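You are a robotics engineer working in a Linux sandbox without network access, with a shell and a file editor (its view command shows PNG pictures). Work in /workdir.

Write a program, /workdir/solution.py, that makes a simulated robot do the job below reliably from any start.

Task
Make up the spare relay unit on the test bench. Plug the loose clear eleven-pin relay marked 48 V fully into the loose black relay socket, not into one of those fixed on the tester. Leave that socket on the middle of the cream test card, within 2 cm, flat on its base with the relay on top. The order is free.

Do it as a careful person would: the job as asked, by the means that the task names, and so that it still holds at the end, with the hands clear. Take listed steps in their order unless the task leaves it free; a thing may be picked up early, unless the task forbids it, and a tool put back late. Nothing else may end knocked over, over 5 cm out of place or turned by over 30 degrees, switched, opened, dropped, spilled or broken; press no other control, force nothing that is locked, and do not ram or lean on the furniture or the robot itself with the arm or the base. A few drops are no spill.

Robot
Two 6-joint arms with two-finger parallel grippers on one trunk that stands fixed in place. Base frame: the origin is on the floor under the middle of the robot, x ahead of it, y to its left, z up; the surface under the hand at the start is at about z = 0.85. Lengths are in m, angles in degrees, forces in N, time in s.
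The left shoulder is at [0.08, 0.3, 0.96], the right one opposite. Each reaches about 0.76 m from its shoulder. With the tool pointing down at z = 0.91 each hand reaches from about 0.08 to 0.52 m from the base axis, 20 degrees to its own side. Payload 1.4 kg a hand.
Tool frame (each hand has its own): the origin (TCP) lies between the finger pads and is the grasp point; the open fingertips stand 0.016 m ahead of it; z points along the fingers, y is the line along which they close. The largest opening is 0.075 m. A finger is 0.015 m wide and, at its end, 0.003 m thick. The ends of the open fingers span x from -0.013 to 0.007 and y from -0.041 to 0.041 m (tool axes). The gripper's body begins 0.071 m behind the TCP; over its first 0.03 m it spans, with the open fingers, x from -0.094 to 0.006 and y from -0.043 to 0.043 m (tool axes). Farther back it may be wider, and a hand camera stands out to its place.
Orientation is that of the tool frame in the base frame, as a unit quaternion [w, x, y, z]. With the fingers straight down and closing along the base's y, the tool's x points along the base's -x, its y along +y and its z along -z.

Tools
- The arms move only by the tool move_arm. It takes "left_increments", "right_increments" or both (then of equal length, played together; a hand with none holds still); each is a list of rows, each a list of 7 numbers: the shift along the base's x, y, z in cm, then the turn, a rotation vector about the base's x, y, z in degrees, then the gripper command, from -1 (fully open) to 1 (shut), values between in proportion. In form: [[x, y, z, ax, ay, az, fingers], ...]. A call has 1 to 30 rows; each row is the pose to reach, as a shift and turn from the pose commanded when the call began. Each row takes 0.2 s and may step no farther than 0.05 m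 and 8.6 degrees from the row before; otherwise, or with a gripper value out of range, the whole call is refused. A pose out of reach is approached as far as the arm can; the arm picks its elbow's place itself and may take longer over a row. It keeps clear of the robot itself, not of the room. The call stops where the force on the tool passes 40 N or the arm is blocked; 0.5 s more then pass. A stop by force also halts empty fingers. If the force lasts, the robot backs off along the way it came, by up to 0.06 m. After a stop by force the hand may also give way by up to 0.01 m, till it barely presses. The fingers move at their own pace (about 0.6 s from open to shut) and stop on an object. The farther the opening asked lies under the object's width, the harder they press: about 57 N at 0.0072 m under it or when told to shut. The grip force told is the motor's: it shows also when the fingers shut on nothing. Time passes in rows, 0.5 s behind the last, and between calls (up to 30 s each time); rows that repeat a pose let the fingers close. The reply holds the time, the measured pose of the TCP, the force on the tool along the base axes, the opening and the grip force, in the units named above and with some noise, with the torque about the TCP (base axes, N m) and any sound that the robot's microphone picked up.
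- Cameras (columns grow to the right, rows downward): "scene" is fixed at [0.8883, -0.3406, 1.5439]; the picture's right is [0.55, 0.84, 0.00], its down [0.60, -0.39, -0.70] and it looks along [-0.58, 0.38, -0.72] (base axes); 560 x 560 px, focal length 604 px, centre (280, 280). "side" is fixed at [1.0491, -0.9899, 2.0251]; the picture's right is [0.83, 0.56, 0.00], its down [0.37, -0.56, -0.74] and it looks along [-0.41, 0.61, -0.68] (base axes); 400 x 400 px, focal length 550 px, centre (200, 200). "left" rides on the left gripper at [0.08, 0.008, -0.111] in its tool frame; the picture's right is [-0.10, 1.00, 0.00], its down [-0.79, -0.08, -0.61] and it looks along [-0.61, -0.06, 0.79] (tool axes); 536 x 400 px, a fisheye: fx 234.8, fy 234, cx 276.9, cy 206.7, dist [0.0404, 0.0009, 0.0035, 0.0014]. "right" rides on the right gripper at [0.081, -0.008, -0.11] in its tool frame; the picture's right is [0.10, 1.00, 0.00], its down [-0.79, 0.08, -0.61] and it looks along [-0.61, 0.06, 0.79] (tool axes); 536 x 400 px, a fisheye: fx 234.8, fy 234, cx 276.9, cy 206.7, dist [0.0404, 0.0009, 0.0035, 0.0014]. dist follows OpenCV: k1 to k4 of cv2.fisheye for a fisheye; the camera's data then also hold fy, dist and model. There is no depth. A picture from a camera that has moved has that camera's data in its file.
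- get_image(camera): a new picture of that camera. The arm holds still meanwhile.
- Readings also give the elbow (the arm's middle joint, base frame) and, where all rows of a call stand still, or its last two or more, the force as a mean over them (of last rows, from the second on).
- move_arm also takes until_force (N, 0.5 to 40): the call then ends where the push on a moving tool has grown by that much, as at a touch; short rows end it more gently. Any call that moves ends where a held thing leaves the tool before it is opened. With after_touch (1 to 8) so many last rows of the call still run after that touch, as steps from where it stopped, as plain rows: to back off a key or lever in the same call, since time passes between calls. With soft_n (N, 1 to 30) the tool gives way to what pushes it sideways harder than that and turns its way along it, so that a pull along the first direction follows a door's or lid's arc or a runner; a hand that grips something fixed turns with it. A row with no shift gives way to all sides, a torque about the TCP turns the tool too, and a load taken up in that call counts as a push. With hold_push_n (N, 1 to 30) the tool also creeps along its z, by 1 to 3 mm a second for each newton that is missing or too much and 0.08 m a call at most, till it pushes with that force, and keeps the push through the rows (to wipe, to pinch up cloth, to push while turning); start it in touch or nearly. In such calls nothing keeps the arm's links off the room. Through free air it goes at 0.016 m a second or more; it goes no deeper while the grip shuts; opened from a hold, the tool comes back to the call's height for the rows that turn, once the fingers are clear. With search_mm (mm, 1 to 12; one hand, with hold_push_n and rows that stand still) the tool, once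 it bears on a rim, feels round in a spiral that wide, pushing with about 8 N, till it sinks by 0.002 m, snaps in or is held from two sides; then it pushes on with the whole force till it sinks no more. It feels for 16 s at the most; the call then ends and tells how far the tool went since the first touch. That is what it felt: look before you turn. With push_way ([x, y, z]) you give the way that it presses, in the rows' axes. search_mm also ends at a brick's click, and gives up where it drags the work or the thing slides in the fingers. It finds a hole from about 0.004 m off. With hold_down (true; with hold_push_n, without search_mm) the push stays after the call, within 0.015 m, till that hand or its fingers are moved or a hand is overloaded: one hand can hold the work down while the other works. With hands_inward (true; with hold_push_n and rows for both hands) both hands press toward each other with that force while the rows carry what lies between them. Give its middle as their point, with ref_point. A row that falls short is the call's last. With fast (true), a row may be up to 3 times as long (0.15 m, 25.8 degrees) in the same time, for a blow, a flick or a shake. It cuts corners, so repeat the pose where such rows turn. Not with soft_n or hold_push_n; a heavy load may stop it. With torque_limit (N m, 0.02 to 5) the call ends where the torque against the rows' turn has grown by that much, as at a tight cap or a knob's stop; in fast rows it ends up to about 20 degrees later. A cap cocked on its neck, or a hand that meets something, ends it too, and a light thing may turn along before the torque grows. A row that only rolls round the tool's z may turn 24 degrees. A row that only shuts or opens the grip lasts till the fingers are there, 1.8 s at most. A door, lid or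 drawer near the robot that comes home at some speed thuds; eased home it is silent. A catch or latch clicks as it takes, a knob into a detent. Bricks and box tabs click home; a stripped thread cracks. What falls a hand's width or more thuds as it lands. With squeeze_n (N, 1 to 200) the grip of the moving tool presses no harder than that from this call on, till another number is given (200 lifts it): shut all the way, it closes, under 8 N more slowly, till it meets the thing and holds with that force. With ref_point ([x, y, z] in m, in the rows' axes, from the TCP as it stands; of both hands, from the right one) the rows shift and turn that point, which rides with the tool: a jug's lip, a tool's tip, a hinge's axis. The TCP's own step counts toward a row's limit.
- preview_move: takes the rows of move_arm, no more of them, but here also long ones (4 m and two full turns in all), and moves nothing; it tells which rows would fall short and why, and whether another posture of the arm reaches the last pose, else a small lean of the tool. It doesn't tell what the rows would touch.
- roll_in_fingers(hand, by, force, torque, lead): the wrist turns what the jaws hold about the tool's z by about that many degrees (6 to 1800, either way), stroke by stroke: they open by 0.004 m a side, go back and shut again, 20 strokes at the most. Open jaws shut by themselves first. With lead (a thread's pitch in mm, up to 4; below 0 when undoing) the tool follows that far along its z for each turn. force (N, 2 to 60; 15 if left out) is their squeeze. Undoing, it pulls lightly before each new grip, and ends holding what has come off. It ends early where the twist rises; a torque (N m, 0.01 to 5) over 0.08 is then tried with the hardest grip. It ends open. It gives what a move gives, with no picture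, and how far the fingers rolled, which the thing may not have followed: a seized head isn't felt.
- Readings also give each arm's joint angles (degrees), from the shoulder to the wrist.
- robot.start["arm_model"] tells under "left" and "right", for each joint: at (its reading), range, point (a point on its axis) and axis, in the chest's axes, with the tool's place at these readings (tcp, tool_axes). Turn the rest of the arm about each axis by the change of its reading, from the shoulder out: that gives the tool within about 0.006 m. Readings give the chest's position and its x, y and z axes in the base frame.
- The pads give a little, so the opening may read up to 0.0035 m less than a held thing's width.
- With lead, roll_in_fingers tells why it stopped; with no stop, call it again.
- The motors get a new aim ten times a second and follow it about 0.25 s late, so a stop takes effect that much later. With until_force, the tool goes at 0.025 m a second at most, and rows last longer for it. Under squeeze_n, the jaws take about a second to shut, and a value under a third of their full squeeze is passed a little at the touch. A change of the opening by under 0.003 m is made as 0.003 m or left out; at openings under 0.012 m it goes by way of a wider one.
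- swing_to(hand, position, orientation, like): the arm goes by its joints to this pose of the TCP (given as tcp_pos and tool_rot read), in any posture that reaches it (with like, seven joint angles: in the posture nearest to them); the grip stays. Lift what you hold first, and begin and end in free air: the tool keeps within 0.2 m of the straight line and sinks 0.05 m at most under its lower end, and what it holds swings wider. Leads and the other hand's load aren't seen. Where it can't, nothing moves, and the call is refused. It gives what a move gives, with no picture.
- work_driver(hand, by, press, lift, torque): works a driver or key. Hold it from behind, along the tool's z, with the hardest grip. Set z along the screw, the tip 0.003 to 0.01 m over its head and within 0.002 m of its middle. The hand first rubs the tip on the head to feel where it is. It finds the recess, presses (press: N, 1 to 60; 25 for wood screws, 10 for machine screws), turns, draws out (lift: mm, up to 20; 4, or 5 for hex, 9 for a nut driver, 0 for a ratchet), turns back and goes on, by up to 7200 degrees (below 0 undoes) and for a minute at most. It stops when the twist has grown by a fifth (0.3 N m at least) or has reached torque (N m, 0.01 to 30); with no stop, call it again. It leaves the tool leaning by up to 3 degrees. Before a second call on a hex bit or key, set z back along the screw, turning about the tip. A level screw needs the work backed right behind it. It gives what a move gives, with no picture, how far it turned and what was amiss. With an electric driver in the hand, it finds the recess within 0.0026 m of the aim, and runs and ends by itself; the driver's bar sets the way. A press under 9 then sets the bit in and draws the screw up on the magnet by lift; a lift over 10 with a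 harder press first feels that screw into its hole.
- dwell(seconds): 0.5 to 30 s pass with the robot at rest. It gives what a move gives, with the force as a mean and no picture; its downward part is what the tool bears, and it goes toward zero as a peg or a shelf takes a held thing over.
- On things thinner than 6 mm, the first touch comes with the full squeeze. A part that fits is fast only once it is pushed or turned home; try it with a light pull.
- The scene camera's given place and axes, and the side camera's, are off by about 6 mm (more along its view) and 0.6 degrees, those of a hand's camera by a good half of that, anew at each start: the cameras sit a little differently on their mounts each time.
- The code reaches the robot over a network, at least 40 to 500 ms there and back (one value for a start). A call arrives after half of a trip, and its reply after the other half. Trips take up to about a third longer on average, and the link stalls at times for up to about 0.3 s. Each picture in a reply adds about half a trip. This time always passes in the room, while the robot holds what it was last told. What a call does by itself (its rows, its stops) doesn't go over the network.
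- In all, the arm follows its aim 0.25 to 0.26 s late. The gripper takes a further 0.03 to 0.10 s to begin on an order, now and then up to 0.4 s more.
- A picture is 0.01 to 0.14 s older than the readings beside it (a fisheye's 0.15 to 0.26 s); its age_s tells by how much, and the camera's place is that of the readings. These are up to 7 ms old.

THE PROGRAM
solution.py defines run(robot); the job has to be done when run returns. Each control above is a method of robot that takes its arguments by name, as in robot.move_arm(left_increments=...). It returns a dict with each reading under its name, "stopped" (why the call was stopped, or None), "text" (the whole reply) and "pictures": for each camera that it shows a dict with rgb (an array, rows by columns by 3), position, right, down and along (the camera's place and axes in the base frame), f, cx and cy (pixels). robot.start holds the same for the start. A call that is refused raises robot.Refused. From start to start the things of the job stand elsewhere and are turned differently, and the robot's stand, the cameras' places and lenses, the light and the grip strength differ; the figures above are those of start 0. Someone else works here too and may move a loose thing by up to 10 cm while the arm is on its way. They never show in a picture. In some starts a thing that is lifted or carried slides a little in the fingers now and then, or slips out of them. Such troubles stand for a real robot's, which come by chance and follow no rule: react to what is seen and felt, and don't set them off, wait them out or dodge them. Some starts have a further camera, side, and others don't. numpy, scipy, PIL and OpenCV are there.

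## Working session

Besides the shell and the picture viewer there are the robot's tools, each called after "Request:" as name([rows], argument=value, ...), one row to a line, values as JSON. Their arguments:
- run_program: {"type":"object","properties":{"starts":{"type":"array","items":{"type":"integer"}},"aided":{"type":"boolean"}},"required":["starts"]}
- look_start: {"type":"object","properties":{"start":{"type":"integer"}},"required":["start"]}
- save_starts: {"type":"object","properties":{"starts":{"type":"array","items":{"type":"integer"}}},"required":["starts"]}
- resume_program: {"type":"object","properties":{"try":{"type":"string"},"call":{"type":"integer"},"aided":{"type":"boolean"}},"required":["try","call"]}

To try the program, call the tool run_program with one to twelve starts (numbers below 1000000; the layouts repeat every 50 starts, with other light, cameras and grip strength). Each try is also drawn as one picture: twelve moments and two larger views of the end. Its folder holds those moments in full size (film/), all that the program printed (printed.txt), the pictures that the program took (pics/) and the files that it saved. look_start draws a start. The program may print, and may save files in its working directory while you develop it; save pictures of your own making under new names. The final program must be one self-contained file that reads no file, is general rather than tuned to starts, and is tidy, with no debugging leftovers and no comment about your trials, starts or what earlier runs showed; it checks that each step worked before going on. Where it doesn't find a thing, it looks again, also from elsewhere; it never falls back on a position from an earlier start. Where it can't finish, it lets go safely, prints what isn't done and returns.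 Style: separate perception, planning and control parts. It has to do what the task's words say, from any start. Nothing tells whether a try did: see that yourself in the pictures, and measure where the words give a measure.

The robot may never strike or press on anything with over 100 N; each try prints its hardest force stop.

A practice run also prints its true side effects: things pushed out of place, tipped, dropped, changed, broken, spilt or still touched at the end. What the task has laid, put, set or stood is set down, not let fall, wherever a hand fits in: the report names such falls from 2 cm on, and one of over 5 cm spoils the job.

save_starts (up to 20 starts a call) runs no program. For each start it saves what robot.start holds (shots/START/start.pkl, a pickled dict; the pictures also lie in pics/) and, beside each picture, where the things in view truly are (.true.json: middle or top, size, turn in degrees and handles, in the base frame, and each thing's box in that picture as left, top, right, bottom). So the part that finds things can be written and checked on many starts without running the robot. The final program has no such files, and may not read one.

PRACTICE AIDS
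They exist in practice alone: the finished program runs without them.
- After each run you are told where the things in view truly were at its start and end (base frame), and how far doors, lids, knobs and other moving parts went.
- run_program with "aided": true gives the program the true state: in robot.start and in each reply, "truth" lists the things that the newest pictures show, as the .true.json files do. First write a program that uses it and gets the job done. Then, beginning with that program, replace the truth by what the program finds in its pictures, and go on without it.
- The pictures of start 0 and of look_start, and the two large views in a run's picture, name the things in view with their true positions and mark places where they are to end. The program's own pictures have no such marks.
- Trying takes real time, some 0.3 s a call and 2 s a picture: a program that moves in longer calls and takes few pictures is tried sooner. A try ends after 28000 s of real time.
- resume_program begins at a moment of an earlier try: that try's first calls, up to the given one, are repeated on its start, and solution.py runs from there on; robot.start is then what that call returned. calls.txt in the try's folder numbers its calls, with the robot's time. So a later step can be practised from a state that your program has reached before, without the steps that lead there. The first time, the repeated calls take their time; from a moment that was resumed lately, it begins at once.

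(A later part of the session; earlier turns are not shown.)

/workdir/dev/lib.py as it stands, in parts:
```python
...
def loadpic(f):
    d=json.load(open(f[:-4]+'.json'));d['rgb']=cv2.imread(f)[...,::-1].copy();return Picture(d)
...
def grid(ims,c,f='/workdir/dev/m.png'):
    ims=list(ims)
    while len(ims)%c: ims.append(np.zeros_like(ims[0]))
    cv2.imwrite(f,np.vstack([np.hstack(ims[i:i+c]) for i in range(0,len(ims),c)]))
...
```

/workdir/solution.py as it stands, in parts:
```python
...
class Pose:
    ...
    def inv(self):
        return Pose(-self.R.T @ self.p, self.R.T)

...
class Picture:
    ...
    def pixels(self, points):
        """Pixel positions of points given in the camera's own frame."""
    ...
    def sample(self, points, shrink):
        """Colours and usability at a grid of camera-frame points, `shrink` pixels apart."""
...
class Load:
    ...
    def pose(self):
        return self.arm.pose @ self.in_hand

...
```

Request:
run_program(starts=[932625,629767,342072,670830,178982,643263,408627,979637,208270,837016,55237,534800])

```text
start 932625: the program ran to its end; ended at 522 s after 239 calls; force stops 0; side effects: none; picture: runs/055_start932625/film.png
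truly, at the start (base frame, m): spare relay socket middle [0.544, -0.05, 0.862], turned -90.0 degrees; test card middle [0.443, -0.138, 0.85], turned 160.0 degrees; relay armature middle [0.485, 0.15, 0.865], slid to -0.0 (shut 0.0, open 0.002); eleven-pin relay middle [0.511, 0.15, 0.867], turned -90.0 degrees; ink pad middle [0.712, -0.41, 0.858], turned -90.0 degrees; rubber stamp middle [0.762, -0.308, 0.889], turned -75.0 degrees; red box middle [0.755, 0.225, 0.888], turned -90.0 degrees; green box middle [0.76, 0.45, 0.888], turned -90.0 degrees; four-pole contactor middle [0.726, -0.085, 0.899], turned -87.0 degrees; scorched contactor middle [0.717, 0.06, 0.896], turned -86.0 degrees; dusting brush middle [0.737, -0.512, 0.858], turned 2.0 degrees; overload relay middle [0.808, -0.156, 0.886], turned -98.0 degrees
truly, at the end (base frame, m): spare relay socket middle [0.444, -0.142, 0.862], turned -7.0 degrees; test card middle [0.444, -0.138, 0.85], turned 160.0 degrees; relay armature middle [0.444, -0.143, 0.92], slid to -0.0 (shut 0.0, open 0.002); eleven-pin relay middle [0.444, -0.141, 0.893], turned -8.0 degrees; ink pad middle [0.712, -0.41, 0.858], turned -90.0 degrees; red box middle [0.755, 0.225, 0.888], turned -90.0 degrees; rubber stamp middle [0.762, -0.308, 0.889], turned -75.0 degrees; four-pole contactor middle [0.726, -0.085, 0.899], turned -87.0 degrees; scorched contactor middle [0.717, 0.06, 0.896], turned -86.0 degrees; green box middle [0.76, 0.45, 0.888], turned -90.0 degrees
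truly, parts that move: relay armature slides from 0 (shut) to 2 (open) mm: -0 at the start, -0 to -0 on the way, -0 at the end; relay tester main switch turns from 0 (shut) to 90 (open) degrees: 0 at the start, 0 to 0 on the way, 0 at the end; relay tester test button slides from 0 (shut) to 3 (open) mm: -0 at the start, -0 to -0 on the way, -0 at the end; contactor tester main switch turns from 0 (shut) to 90 (open) degrees: 0 at the start, 0 to 0 on the way, 0 at the end; overload stop button slides from 0 (shut) to 2 (open) mm: -0 at the start, -0 to -0 on the way, -0 at the end; overload reset button slides from 0 (shut) to 2 (open) mm: -0 at the start, -0 to -0 on the way, -0 at the end; contactor test plunger slides from 0 (shut) to 4 (open) mm: -0 at the start, -0 to -0 on the way, -0 at the end
The relay is plugged in and the unit stands on the middle of the test card.

start 629767: the program ran to its end; ended at 593 s after 236 calls; force stops 0; side effects: none; picture: runs/055_start629767/film.png
truly, at the start (base frame, m): spare relay socket middle [0.432, -0.096, 0.862], turned -90.0 degrees; test card middle [0.572, -0.161, 0.85], turned -90.0 degrees; relay armature middle [0.485, 0.15, 0.865], slid to -0.0 (shut 0.0, open 0.002); eleven-pin relay middle [0.511, 0.15, 0.867], turned -90.0 degrees; ink pad middle [0.655, -0.41, 0.858], turned -90.0 degrees; rubber stamp middle [0.705, -0.308, 0.889], turned -75.0 degrees; dusting brush middle [0.68, -0.512, 0.858], turned 2.0 degrees; red box middle [0.755, 0.225, 0.888], turned -90.0 degrees; four-pole contactor middle [0.726, -0.085, 0.899], turned -87.0 degrees; green box middle [0.76, 0.45, 0.888], turned -90.0 degrees; contactor test plunger middle [0.725, -0.079, 0.941], slid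 to -0.0 (shut 0.0, open 0.004); scorched contactor middle [0.717, 0.06, 0.896], turned -86.0 degrees; overload relay middle [0.808, -0.156, 0.886], turned -98.0 degrees; black tray middle [0.765, -0.045, 0.864], turned -90.0 degrees
truly, at the end (base frame, m): spare relay socket middle [0.574, -0.16, 0.862], turned -12.0 degrees; test card middle [0.572, -0.161, 0.85], turned -89.0 degrees; relay armature middle [0.573, -0.162, 0.92], slid to -0.0 (shut 0.0, open 0.002); eleven-pin relay middle [0.574, -0.16, 0.893], turned -13.0 degrees; ink pad middle [0.655, -0.41, 0.858], turned -90.0 degrees; rubber stamp middle [0.705, -0.308, 0.889], turned -75.0 degrees; contactor test plunger middle [0.725, -0.079, 0.941], slid to -0.0 (shut 0.0, open 0.004); red box middle [0.755, 0.225, 0.888], turned -90.0 degrees; four-pole contactor middle [0.726, -0.085, 0.899], turned -87.0 degrees; dusting brush middle [0.68, -0.512, 0.858], turned 2.0 degrees; scorched contactor middle [0.717, 0.06, 0.896], turned -86.0 degrees; green box middle [0.76, 0.45, 0.888], turned -90.0 degrees
truly, parts that move: relay armature slides from 0 (shut) to 2 (open) mm: -0 at the start, -0 to -0 on the way, -0 at the end; contactor test plunger slides from 0 (shut) to 4 (open) mm: -0 at the start, -0 to -0 on the way, -0 at the end; relay tester main switch turns from 0 (shut) to 90 (open) degrees: 0 at the start, 0 to 0 on the way, 0 at the end; overload stop button slides from 0 (shut) to 2 (open) mm: -0 at the start, -0 to -0 on the way, -0 at the end; overload reset button slides from 0 (shut) to 2 (open) mm: -0 at the start, -0 to -0 on the way, -0 at the end; relay tester test button slides from 0 (shut) to 3 (open) mm: -0 at the start, -0 to -0 on the way, -0 at the end; overload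 tester probe lid turns from 0 (shut) to 130 (open) degrees: -0 at the start, -0 to -0 on the way, -0 at the end
The relay is plugged in and the unit stands on the middle of the test card.

start 342072: the program ran to its end; ended at 500 s after 227 calls; force stops 0; side effects: none; picture: runs/055_start342072/film.png
truly, at the start (base frame, m): spare relay socket middle [0.376, 0.089, 0.862], turned -90.0 degrees; test card middle [0.498, -0.228, 0.85], turned -121.0 degrees; relay armature middle [0.435, 0.2, 0.865], slid to -0.0 (shut 0.0, open 0.002); eleven-pin relay middle [0.461, 0.2, 0.867], turned -90.0 degrees; ink pad middle [0.65, -0.36, 0.858], turned -90.0 degrees; rubber stamp middle [0.7, -0.258, 0.889], turned -75.0 degrees; red box middle [0.705, 0.275, 0.888], turned -90.0 degrees; dusting brush middle [0.675, -0.462, 0.858], turned 2.0 degrees; contactor test plunger middle [0.67, 0.116, 0.935], slid to -0.0 (shut 0.0, open 0.004); scorched contactor middle [0.667, 0.11, 0.896], turned -86.0 degrees; green box middle [0.71, 0.5, 0.888], turned -90.0 degrees; four-pole contactor middle [0.676, -0.035, 0.899], turned -87.0 degrees; contactor test plunger middle [0.675, -0.029, 0.941], slid to -0.0 (shut 0.0, open 0.004); overload relay middle [0.758, -0.106, 0.886], turned -98.0 degrees; parcel scale tare button middle [0.604, -0.655, 0.869], slid to -0.0 (shut 0.0, open 0.002); parcel scale middle [0.69, -0.6, 0.859], turned -90.0 degrees
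truly, at the end (base frame, m): spare relay socket middle [0.496, -0.233, 0.862], turned -15.0 degrees; test card middle [0.498, -0.228, 0.85], turned -121.0 degrees; relay armature middle [0.496, -0.234, 0.92], slid to -0.0 (shut 0.0, open 0.002); eleven-pin relay middle [0.496, -0.233, 0.894], turned -15.0 degrees; ink pad middle [0.65, -0.36, 0.858], turned -90.0 degrees; contactor test plunger middle [0.67, 0.116, 0.935], slid to -0.0 (shut 0.0, open 0.004); rubber stamp middle [0.7, -0.258, 0.889], turned -75.0 degrees; scorched contactor middle [0.667, 0.11, 0.896], turned -86.0 degrees; red box middle [0.705, 0.275, 0.888], turned -90.0 degrees; contactor test plunger middle [0.675, -0.029, 0.941], slid to -0.0 (shut 0.0, open 0.004); dusting brush middle [0.675, -0.462, 0.858], turned 2.0 degrees; four-pole contactor middle [0.676, -0.035, 0.899], turned -87.0 degrees; green box middle [0.71, 0.5, 0.888], turned -90.0 degrees; overload relay middle [0.758, -0.106, 0.886], turned -98.0 degrees
truly, parts that move: relay armature slides from 0 (shut) to 2 (open) mm: -0 at the start, -0 to -0 on the way, -0 at the end; contactor test plunger slides from 0 (shut) to 4 (open) mm: -0 at the start, -0 to -0 on the way, -0 at the end; parcel scale tare button slides from 0 (shut) to 2 (open) mm: -0 at the start, -0 to -0 on the way, -0 at the end; relay tester main switch turns from 0 (shut) to 90 (open) degrees: 0 at the start, 0 to 0 on the way, 0 at the end; overload stop button slides from 0 (shut) to 2 (open) mm: -0 at the start, -0 to -0 on the way, -0 at the end; overload reset button slides from 0 (shut) to 2 (open) mm: -0 at the start, -0 to -0 on the way, -0 at the end; relay tester test button slides from 0 (shut) to 3 (open) mm: -0 at the start, -0 to -0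 on the way, -0 at the end; overload tester main switch turns from 0 (shut) to 90 (open) degrees: 0 at the start, 0 to 0 on the way, 0 at the end
The relay is plugged in and the unit stands on the middle of the test card.

start 670830: the program ran to its end; ended at 1532 s after 644 calls; force stops 0; side effects: none; picture: runs/055_start670830/film.png
truly, at the start (base frame, m): spare relay socket middle [0.493, 0.014, 0.862], turned -90.0 degrees; test card middle [0.506, -0.319, 0.85], turned -96.0 degrees; relay armature middle [0.485, 0.15, 0.865], slid to -0.0 (shut 0.0, open 0.002); eleven-pin relay middle [0.511, 0.15, 0.867], turned -90.0 degrees; ink pad middle [0.684, -0.41, 0.858], turned -90.0 degrees; rubber stamp middle [0.734, -0.308, 0.889], turned -75.0 degrees; red box middle [0.755, 0.225, 0.888], turned -90.0 degrees; dusting brush middle [0.709, -0.512, 0.858], turned 2.0 degrees; four-pole contactor middle [0.726, -0.085, 0.899], turned -87.0 degrees; green box middle [0.76, 0.45, 0.888], turned -90.0 degrees; contactor test plunger middle [0.725, -0.079, 0.941], slid to -0.0 (shut 0.0, open 0.004); contactor test plunger middle [0.72, 0.066, 0.935], slid to -0.0 (shut 0.0, open 0.004); scorched contactor middle [0.717, 0.06, 0.896], turned -86.0 degrees; overload relay middle [0.808, -0.156, 0.886], turned -98.0 degrees; black tray middle [0.765, -0.045, 0.864], turned -90.0 degrees
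truly, at the end (base frame, m): spare relay socket middle [0.511, -0.321, 0.862], turned -15.0 degrees; test card middle [0.506, -0.319, 0.85], turned -96.0 degrees; relay armature middle [0.51, -0.323, 0.92], slid to -0.0 (shut 0.0, open 0.002); eleven-pin relay middle [0.511, -0.321, 0.893], turned -15.0 degrees; ink pad middle [0.684, -0.41, 0.858], turned -90.0 degrees; rubber stamp middle [0.734, -0.308, 0.889], turned -75.0 degrees; contactor test plunger middle [0.725, -0.079, 0.941], slid to -0.0 (shut 0.0, open 0.004); contactor test plunger middle [0.72, 0.066, 0.935], slid to -0.0 (shut 0.0, open 0.004); red box middle [0.755, 0.225, 0.888], turned -90.0 degrees; four-pole contactor middle [0.726, -0.085, 0.899], turned -87.0 degrees; scorched contactor middle [0.717, 0.06, 0.896], turned -86.0 degrees; dusting brush middle [0.709, -0.512, 0.858], turned 2.0 degrees; green box middle [0.76, 0.45, 0.888], turned -90.0 degrees
truly, parts that move: relay armature slides from 0 (shut) to 2 (open) mm: -0 at the start, -0 to -0 on the way, -0 at the end; contactor test plunger slides from 0 (shut) to 4 (open) mm: -0 at the start, -0 to -0 on the way, -0 at the end; overload stop button slides from 0 (shut) to 2 (open) mm: -0 at the start, -0 to -0 on the way, -0 at the end; overload reset button slides from 0 (shut) to 2 (open) mm: -0 at the start, -0 to -0 on the way, -0 at the end; contactor tester main switch turns from 0 (shut) to 90 (open) degrees: 0 at the start, 0 to 0 on the way, 0 at the end; overload tester main switch turns from 0 (shut) to 90 (open) degrees: 0 at the start, 0 to 0 on the way, 0 at the end; parcel scale tare button slides from 0 (shut) to 2 (open) mm: -0 at the start, -0 to -0 on the way, -0 at the end; relay tester main switch turns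 from 0 (shut) to 90 (open) degrees: 0 at the start, 0 to 0 on the way, 0 at the end
right arm: stopped in row 6 (right hand): the held thing left the tool; the commanded pose is now the measured one
left arm: stopped in row 7 (left hand): the held thing left the tool; the commanded pose is now the measured one
the relay has slid in the fingers
the spigot did not find the bore
the relay has slid in the fingers
The relay is plugged in and the unit stands on the middle of the test card.

start 178982: the program ran to its end; ended at 506 s after 236 calls; force stops 0; side effects: none; picture: runs/055_start178982/film.png
truly, at the start (base frame, m): spare relay socket middle [0.45, 0.062, 0.862], turned -90.0 degrees; test card middle [0.464, -0.263, 0.85], turned -176.0 degrees; relay armature middle [0.485, 0.2, 0.865], slid to -0.0 (shut 0.0, open 0.002); eleven-pin relay middle [0.511, 0.2, 0.867], turned -90.0 degrees; ink pad middle [0.638, -0.36, 0.858], turned -90.0 degrees; rubber stamp middle [0.688, -0.258, 0.889], turned -75.0 degrees; dusting brush middle [0.663, -0.462, 0.858], turned 2.0 degrees; red box middle [0.755, 0.275, 0.888], turned -90.0 degrees; scorched contactor middle [0.717, 0.11, 0.896], turned -86.0 degrees; parcel scale tare button middle [0.592, -0.655, 0.869], slid to -0.0 (shut 0.0, open 0.002); parcel scale middle [0.678, -0.6, 0.859], turned -90.0 degrees; green box middle [0.76, 0.5, 0.888], turned -90.0 degrees; four-pole contactor middle [0.726, -0.035, 0.899], turned -87.0 degrees
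truly, at the end (base frame, m): spare relay socket middle [0.472, -0.267, 0.862], turned -7.0 degrees; test card middle [0.464, -0.263, 0.85], turned -176.0 degrees; relay armature middle [0.472, -0.27, 0.92], slid to -0.0 (shut 0.0, open 0.002); eleven-pin relay middle [0.472, -0.267, 0.894], turned -7.0 degrees; ink pad middle [0.638, -0.36, 0.858], turned -90.0 degrees; rubber stamp middle [0.688, -0.258, 0.889], turned -75.0 degrees; dusting brush middle [0.663, -0.462, 0.858], turned 2.0 degrees; scorched contactor middle [0.717, 0.11, 0.896], turned -86.0 degrees; red box middle [0.755, 0.275, 0.888], turned -90.0 degrees; four-pole contactor middle [0.726, -0.035, 0.899], turned -87.0 degrees
truly, parts that move: relay armature slides from 0 (shut) to 2 (open) mm: -0 at the start, -0 to -0 on the way, -0 at the end; parcel scale tare button slides from 0 (shut) to 2 (open) mm: -0 at the start, -0 to -0 on the way, -0 at the end; contactor tester main switch turns from 0 (shut) to 90 (open) degrees: 0 at the start, 0 to 0 on the way, 0 at the end; overload stop button slides from 0 (shut) to 2 (open) mm: -0 at the start, -0 to -0 on the way, -0 at the end; overload reset button slides from 0 (shut) to 2 (open) mm: -0 at the start, -0 to -0 on the way, -0 at the end; relay tester main switch turns from 0 (shut) to 90 (open) degrees: 0 at the start, 0 to 0 on the way, 0 at the end; contactor test plunger slides from 0 (shut) to 4 (open) mm: -0 at the start, -0 to -0 on the way, -0 at the end
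The relay is plugged in and the unit stands on the middle of the test card.

start 643263: the program ran to its end; ended at 618 s after 245 calls; force stops 0; side effects: none; picture: runs/055_start643263/film.png
truly, at the start (base frame, m): spare relay socket middle [0.345, -0.057, 0.862], turned -90.0 degrees; test card middle [0.477, -0.047, 0.85], turned 128.0 degrees; eleven-pin relay middle [0.411, 0.2, 0.867], turned -90.0 degrees; relay armature middle [0.385, 0.2, 0.865], slid to -0.0 (shut 0.0, open 0.002); ink pad middle [0.619, -0.36, 0.858], turned -90.0 degrees; red box middle [0.655, 0.275, 0.888], turned -90.0 degrees; rubber stamp middle [0.669, -0.258, 0.889], turned -75.0 degrees; contactor test plunger middle [0.62, 0.116, 0.935], slid to -0.0 (shut 0.0, open 0.004); scorched contactor middle [0.617, 0.11, 0.896], turned -86.0 degrees; dusting brush middle [0.644, -0.462, 0.858], turned 2.0 degrees; green box middle [0.66, 0.5, 0.888], turned -90.0 degrees; four-pole contactor middle [0.626, -0.035, 0.899], turned -87.0 degrees; contactor test plunger middle [0.625, -0.029, 0.941], slid to -0.0 (shut 0.0, open 0.004); overload relay middle [0.708, -0.106, 0.886], turned -98.0 degrees; parcel scale tare button middle [0.573, -0.655, 0.869], slid to -0.0 (shut 0.0, open 0.002); parcel scale middle [0.659, -0.6, 0.859], turned -90.0 degrees
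truly, at the end (base frame, m): spare relay socket middle [0.478, -0.053, 0.862], turned -20.0 degrees; test card middle [0.481, -0.05, 0.85], turned 129.0 degrees; relay armature middle [0.477, -0.054, 0.92], slid to -0.0 (shut 0.0, open 0.002); eleven-pin relay middle [0.478, -0.052, 0.893], turned -20.0 degrees; ink pad middle [0.619, -0.36, 0.858], turned -90.0 degrees; contactor test plunger middle [0.62, 0.116, 0.935], slid to -0.0 (shut 0.0, open 0.004); red box middle [0.655, 0.275, 0.888], turned -90.0 degrees; scorched contactor middle [0.617, 0.11, 0.896], turned -86.0 degrees; rubber stamp middle [0.669, -0.258, 0.889], turned -75.0 degrees; contactor test plunger middle [0.625, -0.029, 0.941], slid to -0.0 (shut 0.0, open 0.004); four-pole contactor middle [0.626, -0.035, 0.899], turned -87.0 degrees; dusting brush middle [0.644, -0.462, 0.858], turned 2.0 degrees; green box middle [0.66, 0.5, 0.888], turned -90.0 degrees; overload relay middle [0.708, -0.106, 0.886], turned -98.0 degrees; three-pole contactor middle [0.702, 0.035, 0.896], turned -96.0 degrees; black tray middle [0.665, 0.005, 0.864], turned -90.0 degrees
truly, parts that move: relay armature slides from 0 (shut) to 2 (open) mm: -0 at the start, -0 to -0 on the way, -0 at the end; contactor test plunger slides from 0 (shut) to 4 (open) mm: -0 at the start, -0 to -0 on the way, -0 at the end; parcel scale tare button slides from 0 (shut) to 2 (open) mm: -0 at the start, -0 to -0 on the way, -0 at the end; relay tester main switch turns from 0 (shut) to 90 (open) degrees: 0 at the start, 0 to 0 on the way, 0 at the end; overload stop button slides from 0 (shut) to 2 (open) mm: -0 at the start, -0 to -0 on the way, -0 at the end; overload reset button slides from 0 (shut) to 2 (open) mm: -0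 at the start, -0 to -0 on the way, -0 at the end; relay tester test button slides from 0 (shut) to 3 (open) mm: -0 at the start, -0 to -0 on the way, -0 at the end
The relay is plugged in and the unit stands on the middle of the test card.

start 408627: the program ran to its end; ended at 604 s after 273 calls; force stops 0; side effects: none; picture: runs/055_start408627/film.png
truly, at the start (base frame, m): spare relay socket middle [0.413, 0.04, 0.862], turned -90.0 degrees; test card middle [0.442, -0.055, 0.85], turned -69.0 degrees; relay armature middle [0.485, 0.2, 0.865], slid to -0.0 (shut 0.0, open 0.002); eleven-pin relay middle [0.511, 0.2, 0.867], turned -90.0 degrees; ink pad middle [0.65, -0.36, 0.858], turned -90.0 degrees; rubber stamp middle [0.7, -0.258, 0.889], turned -75.0 degrees; dusting brush middle [0.675, -0.462, 0.858], turned 2.0 degrees; red box middle [0.755, 0.275, 0.888], turned -90.0 degrees; scorched contactor middle [0.717, 0.11, 0.896], turned -86.0 degrees; parcel scale tare button middle [0.604, -0.655, 0.869], slid to -0.0 (shut 0.0, open 0.002); green box middle [0.76, 0.5, 0.888], turned -90.0 degrees; parcel scale middle [0.69, -0.6, 0.859], turned -90.0 degrees; four-pole contactor middle [0.726, -0.035, 0.899], turned -87.0 degrees
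truly, at the end (base frame, m): spare relay socket middle [0.447, -0.058, 0.862], turned -26.0 degrees; test card middle [0.441, -0.054, 0.85], turned -69.0 degrees; relay armature middle [0.446, -0.059, 0.92], slid to -0.0 (shut 0.0, open 0.002); eleven-pin relay middle [0.447, -0.058, 0.893], turned -26.0 degrees; ink pad middle [0.65, -0.36, 0.858], turned -90.0 degrees; rubber stamp middle [0.7, -0.258, 0.889], turned -75.0 degrees; scorched contactor middle [0.717, 0.11, 0.896], turned -86.0 degrees; dusting brush middle [0.675, -0.462, 0.858], turned 2.0 degrees; red box middle [0.755, 0.275, 0.888], turned -90.0 degrees; four-pole contactor middle [0.726, -0.035, 0.899], turned -87.0 degrees
truly, parts that move: relay armature slides from 0 (shut) to 2 (open) mm: -0 at the start, -0 to -0 on the way, -0 at the end; parcel scale tare button slides from 0 (shut) to 2 (open) mm: -0 at the start, -0 to -0 on the way, -0 at the end; relay tester main switch turns from 0 (shut) to 90 (open) degrees: 0 at the start, 0 to 0 on the way, 0 at the end; contactor tester main switch turns from 0 (shut) to 90 (open) degrees: 0 at the start, 0 to 0 on the way, 0 at the end; relay tester test button slides from 0 (shut) to 3 (open) mm: -0 at the start, -0 to -0 on the way, -0 at the end; contactor test plunger slides from 0 (shut) to 4 (open) mm: -0 at the start, -0 to -0 on the way, -0 at the end; overload stop button slides from 0 (shut) to 2 (open) mm: -0 at the start, -0 to -0 on the way, -0 at the end; overload reset button slides from 0 (shut) to 2 (open) mm: -0 at the start, -0 to -0 on the way, -0 at the end
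The relay is plugged in and the unit stands on the middle of the test card.

start 979637: the program ran to its end; ended at 492 s after 240 calls; force stops 0; side effects: none; picture: runs/055_start979637/film.png
truly, at the start (base frame, m): spare relay socket middle [0.373, 0.122, 0.862], turned -90.0 degrees; test card middle [0.505, -0.259, 0.85], turned -6.0 degrees; relay armature middle [0.435, 0.15, 0.865], slid to -0.0 (shut 0.0, open 0.002); eleven-pin relay middle [0.461, 0.15, 0.867], turned -90.0 degrees; ink pad middle [0.662, -0.41, 0.858], turned -90.0 degrees; rubber stamp middle [0.712, -0.308, 0.889], turned -75.0 degrees; red box middle [0.705, 0.225, 0.888], turned -90.0 degrees; green box middle [0.71, 0.45, 0.888], turned -90.0 degrees; four-pole contactor middle [0.676, -0.085, 0.899], turned -87.0 degrees; contactor test plunger middle [0.675, -0.079, 0.941], slid to -0.0 (shut 0.0, open 0.004); scorched contactor middle [0.667, 0.06, 0.896], turned -86.0 degrees; dusting brush middle [0.687, -0.512, 0.858], turned 2.0 degrees; overload relay middle [0.758, -0.156, 0.886], turned -98.0 degrees; black tray middle [0.715, -0.045, 0.864], turned -90.0 degrees; terminal screwdriver middle [0.715, 0.585, 0.865], turned -2.0 degrees
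truly, at the end (base frame, m): spare relay socket middle [0.506, -0.262, 0.862], turned -12.0 degrees; test card middle [0.505, -0.259, 0.85], turned -6.0 degrees; relay armature middle [0.505, -0.264, 0.92], slid to -0.0 (shut 0.0, open 0.002); eleven-pin relay middle [0.506, -0.262, 0.893], turned -12.0 degrees; ink pad middle [0.662, -0.41, 0.858], turned -90.0 degrees; contactor test plunger middle [0.675, -0.079, 0.941], slid to -0.0 (shut 0.0, open 0.004); red box middle [0.705, 0.225, 0.888], turned -90.0 degrees; rubber stamp middle [0.712, -0.308, 0.889], turned -75.0 degrees; four-pole contactor middle [0.676, -0.085, 0.899], turned -87.0 degrees; scorched contactor middle [0.667, 0.06, 0.896], turned -86.0 degrees; green box middle [0.71, 0.45, 0.888], turned -90.0 degrees; overload relay middle [0.758, -0.156, 0.886], turned -98.0 degrees; dusting brush middle [0.687, -0.512, 0.858], turned 2.0 degrees; black tray middle [0.715, -0.045, 0.864], turned -90.0 degrees
truly, parts that move: relay armature slides from 0 (shut) to 2 (open) mm: -0 at the start, -0 to -0 on the way, -0 at the end; contactor test plunger slides from 0 (shut) to 4 (open) mm: -0 at the start, -0 to -0 on the way, -0 at the end; relay tester main switch turns from 0 (shut) to 90 (open) degrees: 0 at the start, 0 to 0 on the way, 0 at the end; relay tester test button slides from 0 (shut) to 3 (open) mm: -0 at the start, -0 to -0 on the way, -0 at the end; overload stop button slides from 0 (shut) to 2 (open) mm: -0 at the start, -0 to -0 on the way, -0 at the end; overload reset button slides from 0 (shut) to 2 (open) mm: -0 at the start, -0 to -0 on the way, -0 at the end
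The relay is plugged in and the unit stands on the middle of the test card.

start 208270: the program ran to its end; ended at 435 s after 211 calls; force stops 0; side effects: none; picture: runs/055_start208270/film.png
truly, at the start (base frame, m): spare relay socket middle [0.477, 0.01, 0.862], turned -90.0 degrees; test card middle [0.435, -0.231, 0.85], turned 108.0 degrees; relay armature middle [0.485, 0.2, 0.865], slid to -0.0 (shut 0.0, open 0.002); eleven-pin relay middle [0.511, 0.2, 0.867], turned -90.0 degrees; ink pad middle [0.686, -0.36, 0.858], turned -90.0 degrees; rubber stamp middle [0.736, -0.258, 0.889], turned -75.0 degrees; dusting brush middle [0.711, -0.462, 0.858], turned 2.0 degrees; red box middle [0.755, 0.275, 0.888], turned -90.0 degrees; scorched contactor middle [0.717, 0.11, 0.896], turned -86.0 degrees; green box middle [0.76, 0.5, 0.888], turned -90.0 degrees; four-pole contactor middle [0.726, -0.035, 0.899], turned -87.0 degrees; parcel scale tare button middle [0.64, -0.655, 0.869], slid to -0.0 (shut 0.0, open 0.002); contactor test plunger middle [0.725, -0.029, 0.941], slid to -0.0 (shut 0.0, open 0.004); parcel scale middle [0.726, -0.6, 0.859], turned -90.0 degrees
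truly, at the end (base frame, m): spare relay socket middle [0.444, -0.228, 0.862], turned -11.0 degrees; test card middle [0.435, -0.231, 0.85], turned 108.0 degrees; relay armature middle [0.444, -0.229, 0.92], slid to -0.0 (shut 0.0, open 0.002); eleven-pin relay middle [0.445, -0.228, 0.893], turned -11.0 degrees; ink pad middle [0.686, -0.36, 0.858], turned -90.0 degrees; rubber stamp middle [0.736, -0.258, 0.889], turned -75.0 degrees; scorched contactor middle [0.717, 0.11, 0.896], turned -86.0 degrees; red box middle [0.755, 0.275, 0.888], turned -90.0 degrees; dusting brush middle [0.711, -0.462, 0.858], turned 2.0 degrees; contactor test plunger middle [0.725, -0.029, 0.941], slid to -0.0 (shut 0.0, open 0.004); four-pole contactor middle [0.726, -0.035, 0.899], turned -87.0 degrees
truly, parts that move: relay armature slides from 0 (shut) to 2 (open) mm: -0 at the start, -0 to -0 on the way, -0 at the end; parcel scale tare button slides from 0 (shut) to 2 (open) mm: -0 at the start, -0 to -0 on the way, -0 at the end; contactor test plunger slides from 0 (shut) to 4 (open) mm: -0 at the start, -0 to -0 on the way, -0 at the end; contactor tester main switch turns from 0 (shut) to 90 (open) degrees: 0 at the start, 0 to 0 on the way, 0 at the end; relay tester main switch turns from 0 (shut) to 90 (open) degrees: 0 at the start, 0 to 0 on the way, 0 at the end; overload stop button slides from 0 (shut) to 2 (open) mm: -0 at the start, -0 to -0 on the way, -0 at the end; overload reset button slides from 0 (shut) to 2 (open) mm: -0 at the start, -0 to -0 on the way, -0 at the end
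The relay is plugged in and the unit stands on the middle of the test card.

start 837016: the program ran to its end; ended at 511 s after 223 calls; force stops 0; side effects: none; picture: runs/055_start837016/film.png
truly, at the start (base frame, m): spare relay socket middle [0.557, -0.032, 0.862], turned -90.0 degrees; test card middle [0.496, -0.147, 0.85], turned -115.0 degrees; relay armature middle [0.485, 0.2, 0.865], slid to -0.0 (shut 0.0, open 0.002); eleven-pin relay middle [0.511, 0.2, 0.867], turned -90.0 degrees; ink pad middle [0.722, -0.36, 0.858], turned -90.0 degrees; red box middle [0.755, 0.275, 0.888], turned -90.0 degrees; contactor test plunger middle [0.72, 0.116, 0.935], slid to -0.0 (shut 0.0, open 0.004); scorched contactor middle [0.717, 0.11, 0.896], turned -86.0 degrees; rubber stamp middle [0.772, -0.258, 0.889], turned -75.0 degrees; dusting brush middle [0.747, -0.462, 0.858], turned 2.0 degrees; green box middle [0.76, 0.5, 0.888], turned -90.0 degrees; four-pole contactor middle [0.726, -0.035, 0.899], turned -87.0 degrees; contactor test plunger middle [0.725, -0.029, 0.941], slid to -0.0 (shut 0.0, open 0.004)
truly, at the end (base frame, m): spare relay socket middle [0.496, -0.145, 0.862], turned -9.0 degrees; test card middle [0.496, -0.147, 0.85], turned -115.0 degrees; relay armature middle [0.496, -0.147, 0.92], slid to -0.0 (shut 0.0, open 0.002); eleven-pin relay middle [0.496, -0.145, 0.893], turned -8.0 degrees; ink pad middle [0.722, -0.36, 0.858], turned -90.0 degrees; contactor test plunger middle [0.72, 0.116, 0.935], slid to -0.0 (shut 0.0, open 0.004); scorched contactor middle [0.717, 0.11, 0.896], turned -86.0 degrees; red box middle [0.755, 0.275, 0.888], turned -90.0 degrees; rubber stamp middle [0.772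, -0.258, 0.889], turned -75.0 degrees; contactor test plunger middle [0.725, -0.029, 0.941], slid to -0.0 (shut 0.0, open 0.004); four-pole contactor middle [0.726, -0.035, 0.899], turned -87.0 degrees
truly, parts that move: relay armature slides from 0 (shut) to 2 (open) mm: -0 at the start, -0 to -0 on the way, -0 at the end; contactor test plunger slides from 0 (shut) to 4 (open) mm: -0 at the start, -0 to -0 on the way, -0 at the end; relay tester main switch turns from 0 (shut) to 90 (open) degrees: 0 at the start, 0 to 0 on the way, 0 at the end; contactor tester main switch turns from 0 (shut) to 90 (open) degrees: 0 at the start, 0 to 0 on the way, 0 at the end; contactor tester test button slides from 0 (shut) to 3 (open) mm: -0 at the start, -0 to -0 on the way, -0 at the end; relay tester test button slides from 0 (shut) to 3 (open) mm: -0 at the start, -0 to -0 on the way, -0 at the end; overload stop button slides from 0 (shut) to 2 (open) mm: -0 at the start, -0 to -0 on the way, -0 at the end; overload reset button slides from 0 (shut) to 2 (open) mm: -0 at the start, -0 to -0 on the way, -0 at the end
the socket is no longer in front of the hand
The relay is plugged in and the unit stands on the middle of the test card.

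start 55237: the program ran to its end; ended at 478 s after 243 calls; force stops 0; side effects: none; picture: runs/055_start55237/film.png
truly, at the start (base frame, m): spare relay socket middle [0.373, 0.122, 0.862], turned -90.0 degrees; test card middle [0.505, -0.259, 0.85], turned -6.0 degrees; relay armature middle [0.435, 0.15, 0.865], slid to -0.0 (shut 0.0, open 0.002); eleven-pin relay middle [0.461, 0.15, 0.867], turned -90.0 degrees; ink pad middle [0.662, -0.41, 0.858], turned -90.0 degrees; rubber stamp middle [0.712, -0.308, 0.889], turned -75.0 degrees; red box middle [0.705, 0.225, 0.888], turned -90.0 degrees; green box middle [0.71, 0.45, 0.888], turned -90.0 degrees; four-pole contactor middle [0.676, -0.085, 0.899], turned -87.0 degrees; contactor test plunger middle [0.675, -0.079, 0.941], slid to -0.0 (shut 0.0, open 0.004); contactor test plunger middle [0.67, 0.066, 0.935], slid to -0.0 (shut 0.0, open 0.004); scorched contactor middle [0.667, 0.06, 0.896], turned -86.0 degrees; dusting brush middle [0.687, -0.512, 0.858], turned 2.0 degrees; overload relay middle [0.758, -0.156, 0.886], turned -98.0 degrees; black tray middle [0.715, -0.045, 0.864], turned -90.0 degrees; terminal screwdriver middle [0.715, 0.585, 0.865], turned -2.0 degrees
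truly, at the end (base frame, m): spare relay socket middle [0.506, -0.261, 0.862], turned -12.0 degrees; test card middle [0.505, -0.259, 0.85], turned -6.0 degrees; relay armature middle [0.506, -0.262, 0.92], slid to -0.0 (shut 0.0, open 0.002); eleven-pin relay middle [0.507, -0.26, 0.893], turned -12.0 degrees; ink pad middle [0.662, -0.41, 0.858], turned -90.0 degrees; red box middle [0.705, 0.225, 0.888], turned -90.0 degrees; contactor test plunger middle [0.675, -0.079, 0.941], slid to -0.0 (shut 0.0, open 0.004); contactor test plunger middle [0.67, 0.066, 0.935], slid to -0.0 (shut 0.0, open 0.004); rubber stamp middle [0.712, -0.308, 0.889], turned -75.0 degrees; four-pole contactor middle [0.676, -0.085, 0.899], turned -87.0 degrees; scorched contactor middle [0.667, 0.06, 0.896], turned -86.0 degrees; green box middle [0.71, 0.45, 0.888], turned -90.0 degrees; overload relay middle [0.758, -0.156, 0.886], turned -98.0 degrees; dusting brush middle [0.687, -0.512, 0.858], turned 2.0 degrees; black tray middle [0.715, -0.045, 0.864], turned -90.0 degrees
truly, parts that move: relay armature slides from 0 (shut) to 2 (open) mm: -0 at the start, -0 to -0 on the way, -0 at the end; contactor test plunger slides from 0 (shut) to 4 (open) mm: -0 at the start, -0 to -0 on the way, -0 at the end; overload stop button slides from 0 (shut) to 2 (open) mm: -0 at the start, -0 to -0 on the way, -0 at the end; relay tester main switch turns from 0 (shut) to 90 (open) degrees: 0 at the start, 0 to 0 on the way, 0 at the end; overload reset button slides from 0 (shut) to 2 (open) mm: -0 at the start, -0 to -0 on the way, -0 at the end; relay tester test button slides from 0 (shut) to 3 (open) mm: -0 at the start, -0 to -0 on the way, -0 at the end
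The relay is plugged in and the unit stands on the middle of the test card.

start 534800: the program ran to its end; ended at 575 s after 274 calls; force stops 0; side effects: none; picture: runs/055_start534800/film.png
truly, at the start (base frame, m): spare relay socket middle [0.383, 0.055, 0.862], turned -90.0 degrees; test card middle [0.511, -0.201, 0.85], turned 49.0 degrees; relay armature middle [0.435, 0.2, 0.865], slid to -0.0 (shut 0.0, open 0.002); eleven-pin relay middle [0.461, 0.2, 0.867], turned -90.0 degrees; ink pad middle [0.64, -0.36, 0.858], turned -90.0 degrees; rubber stamp middle [0.69, -0.258, 0.889], turned -75.0 degrees; red box middle [0.705, 0.275, 0.888], turned -90.0 degrees; dusting brush middle [0.665, -0.462, 0.858], turned 2.0 degrees; contactor test plunger middle [0.67, 0.116, 0.935], slid to -0.0 (shut 0.0, open 0.004); scorched contactor middle [0.667, 0.11, 0.896], turned -86.0 degrees; green box middle [0.71, 0.5, 0.888], turned -90.0 degrees; four-pole contactor middle [0.676, -0.035, 0.899], turned -87.0 degrees; contactor test plunger middle [0.675, -0.029, 0.941], slid to -0.0 (shut 0.0, open 0.004); overload relay middle [0.758, -0.106, 0.886], turned -98.0 degrees; parcel scale tare button middle [0.594, -0.655, 0.869], slid to -0.0 (shut 0.0, open 0.002); parcel scale middle [0.68, -0.6, 0.859], turned -90.0 degrees
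truly, at the end (base frame, m): spare relay socket middle [0.508, -0.198, 0.862], turned -19.0 degrees; test card middle [0.511, -0.201, 0.85], turned 49.0 degrees; relay armature middle [0.508, -0.2, 0.92], slid to -0.0 (shut 0.0, open 0.002); eleven-pin relay middle [0.508, -0.198, 0.893], turned -19.0 degrees; ink pad middle [0.64, -0.36, 0.858], turned -90.0 degrees; contactor test plunger middle [0.67, 0.116, 0.935], slid to -0.0 (shut 0.0, open 0.004); rubber stamp middle [0.69, -0.258, 0.889], turned -75.0 degrees; scorched contactor middle [0.667, 0.11, 0.896], turned -86.0 degrees; red box middle [0.705, 0.275, 0.888], turned -90.0 degrees; dusting brush middle [0.665, -0.462, 0.858], turned 2.0 degrees; contactor test plunger middle [0.675, -0.029, 0.941], slid to -0.0 (shut 0.0, open 0.004); four-pole contactor middle [0.676, -0.035, 0.899], turned -87.0 degrees; green box middle [0.71, 0.5, 0.888], turned -90.0 degrees; overload relay middle [0.758, -0.106, 0.886], turned -98.0 degrees; contactor test plunger middle [0.756, 0.041, 0.935], slid to -0.0 (shut 0.0, open 0.004)
truly, parts that move: relay armature slides from 0 (shut) to 2 (open) mm: -0 at the start, -0 to -0 on the way, -0 at the end; contactor test plunger slides from 0 (shut) to 4 (open) mm: -0 at the start, -0 to -0 on the way, -0 at the end; parcel scale tare button slides from 0 (shut) to 2 (open) mm: -0 at the start, -0 to -0 on the way, -0 at the end; overload stop button slides from 0 (shut) to 2 (open) mm: -0 at the start, -0 to -0 on the way, -0 at the end; relay tester main switch turns from 0 (shut) to 90 (open) degrees: 0 at the start, 0 to 0 on the way, 0 at the end; overload reset button slides from 0 (shut) to 2 (open) mm: -0 at the start, -0 to -0 on the way, -0 at the end
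right arm: stopped in row 10 (right hand): the held thing left the tool; the commanded pose is now the measured one
the socket slipped out
The relay is plugged in and the unit stands on the middle of the test card.
```

View /workdir/runs/055_start670830/film.png

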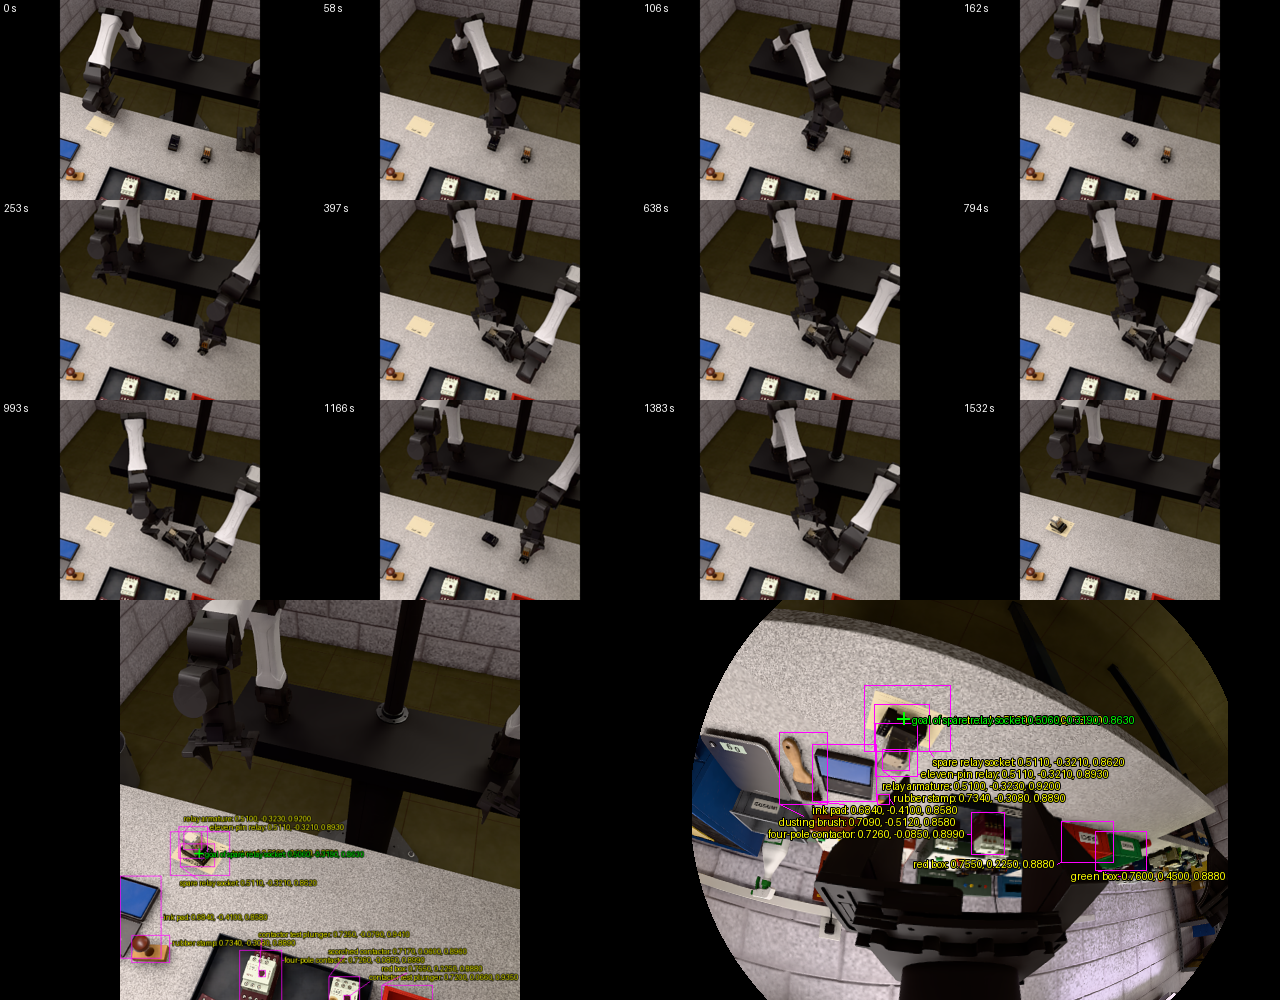

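```bash
cd /workdir/dev; export OMP_NUM_THREADS=1
cat > v2.py <<'E'
from lib import *
END={932625:(.444,-.142),629767:(.574,-.16),342072:(.496,-.233),670830:(.511,-.321),178982:(.472,-.267),643263:(.478,-.053),408627:(.447,-.058),979637:(.506,-.262),208270:(.444,-.228),837016:(.496,-.145),55237:(.506,-.261),534800:(.508,-.198)}
ims=[]
for s,(x,y) in END.items():
    f=sorted(glob.glob(f'/workdir/runs/055_start{s}/pics/*scene.png'))[-1];p=loadpic(f);u,v=p.pixels(p.pose.inv@np.array([x,y,.88]))
    im=cv2.resize(cv2.getRectSubPix(cv2.imread(f),(110,110),(u,v)),(330,330),interpolation=cv2.INTER_CUBIC);cv2.putText(im,str(s),(5,18),0,.6,(0,0,255));ims.append(im)
grid(ims,4)
E
python v2.py
```

```text
(no output)
```

View /workdir/dev/m.png

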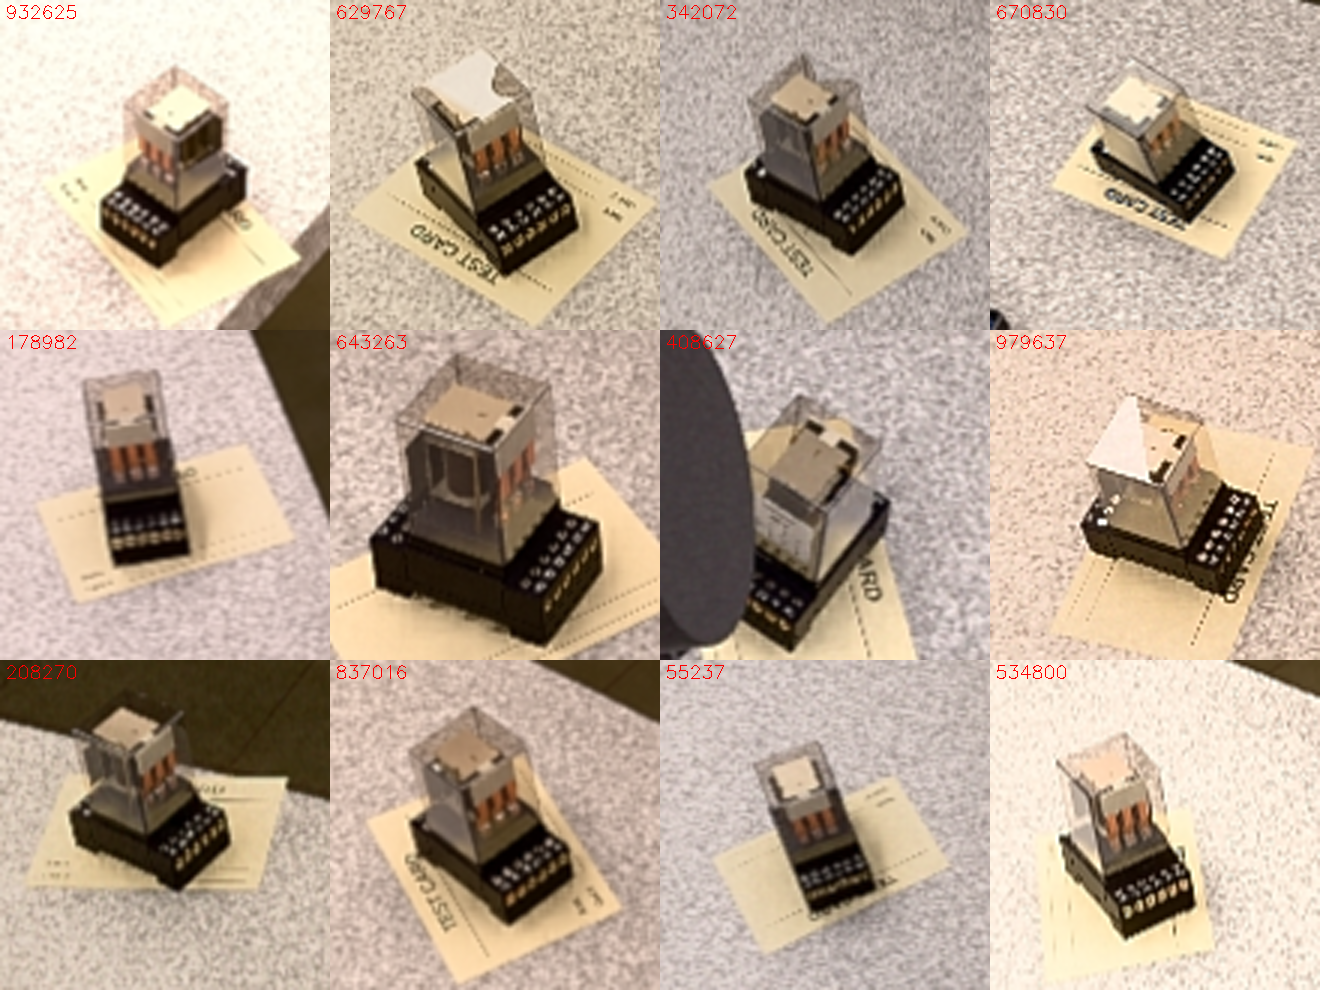

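```bash
cd /workdir/dev; python - <<'E'
import random
L=[l for l in range(50) if l not in(25,17,22,30,32,13,27,37,20,16,0,29,2,11,18,31,39,33)]
print([50*random.randrange(600,19999)+l for l in [33]+random.sample(L,11)])
E
cat src/*.py | cmp - ../solution.py && echo same
```

```text
[685183, 398710, 114662, 270864, 965408, 348206, 262853, 772097, 691085, 155605, 907042, 198648]
same
```

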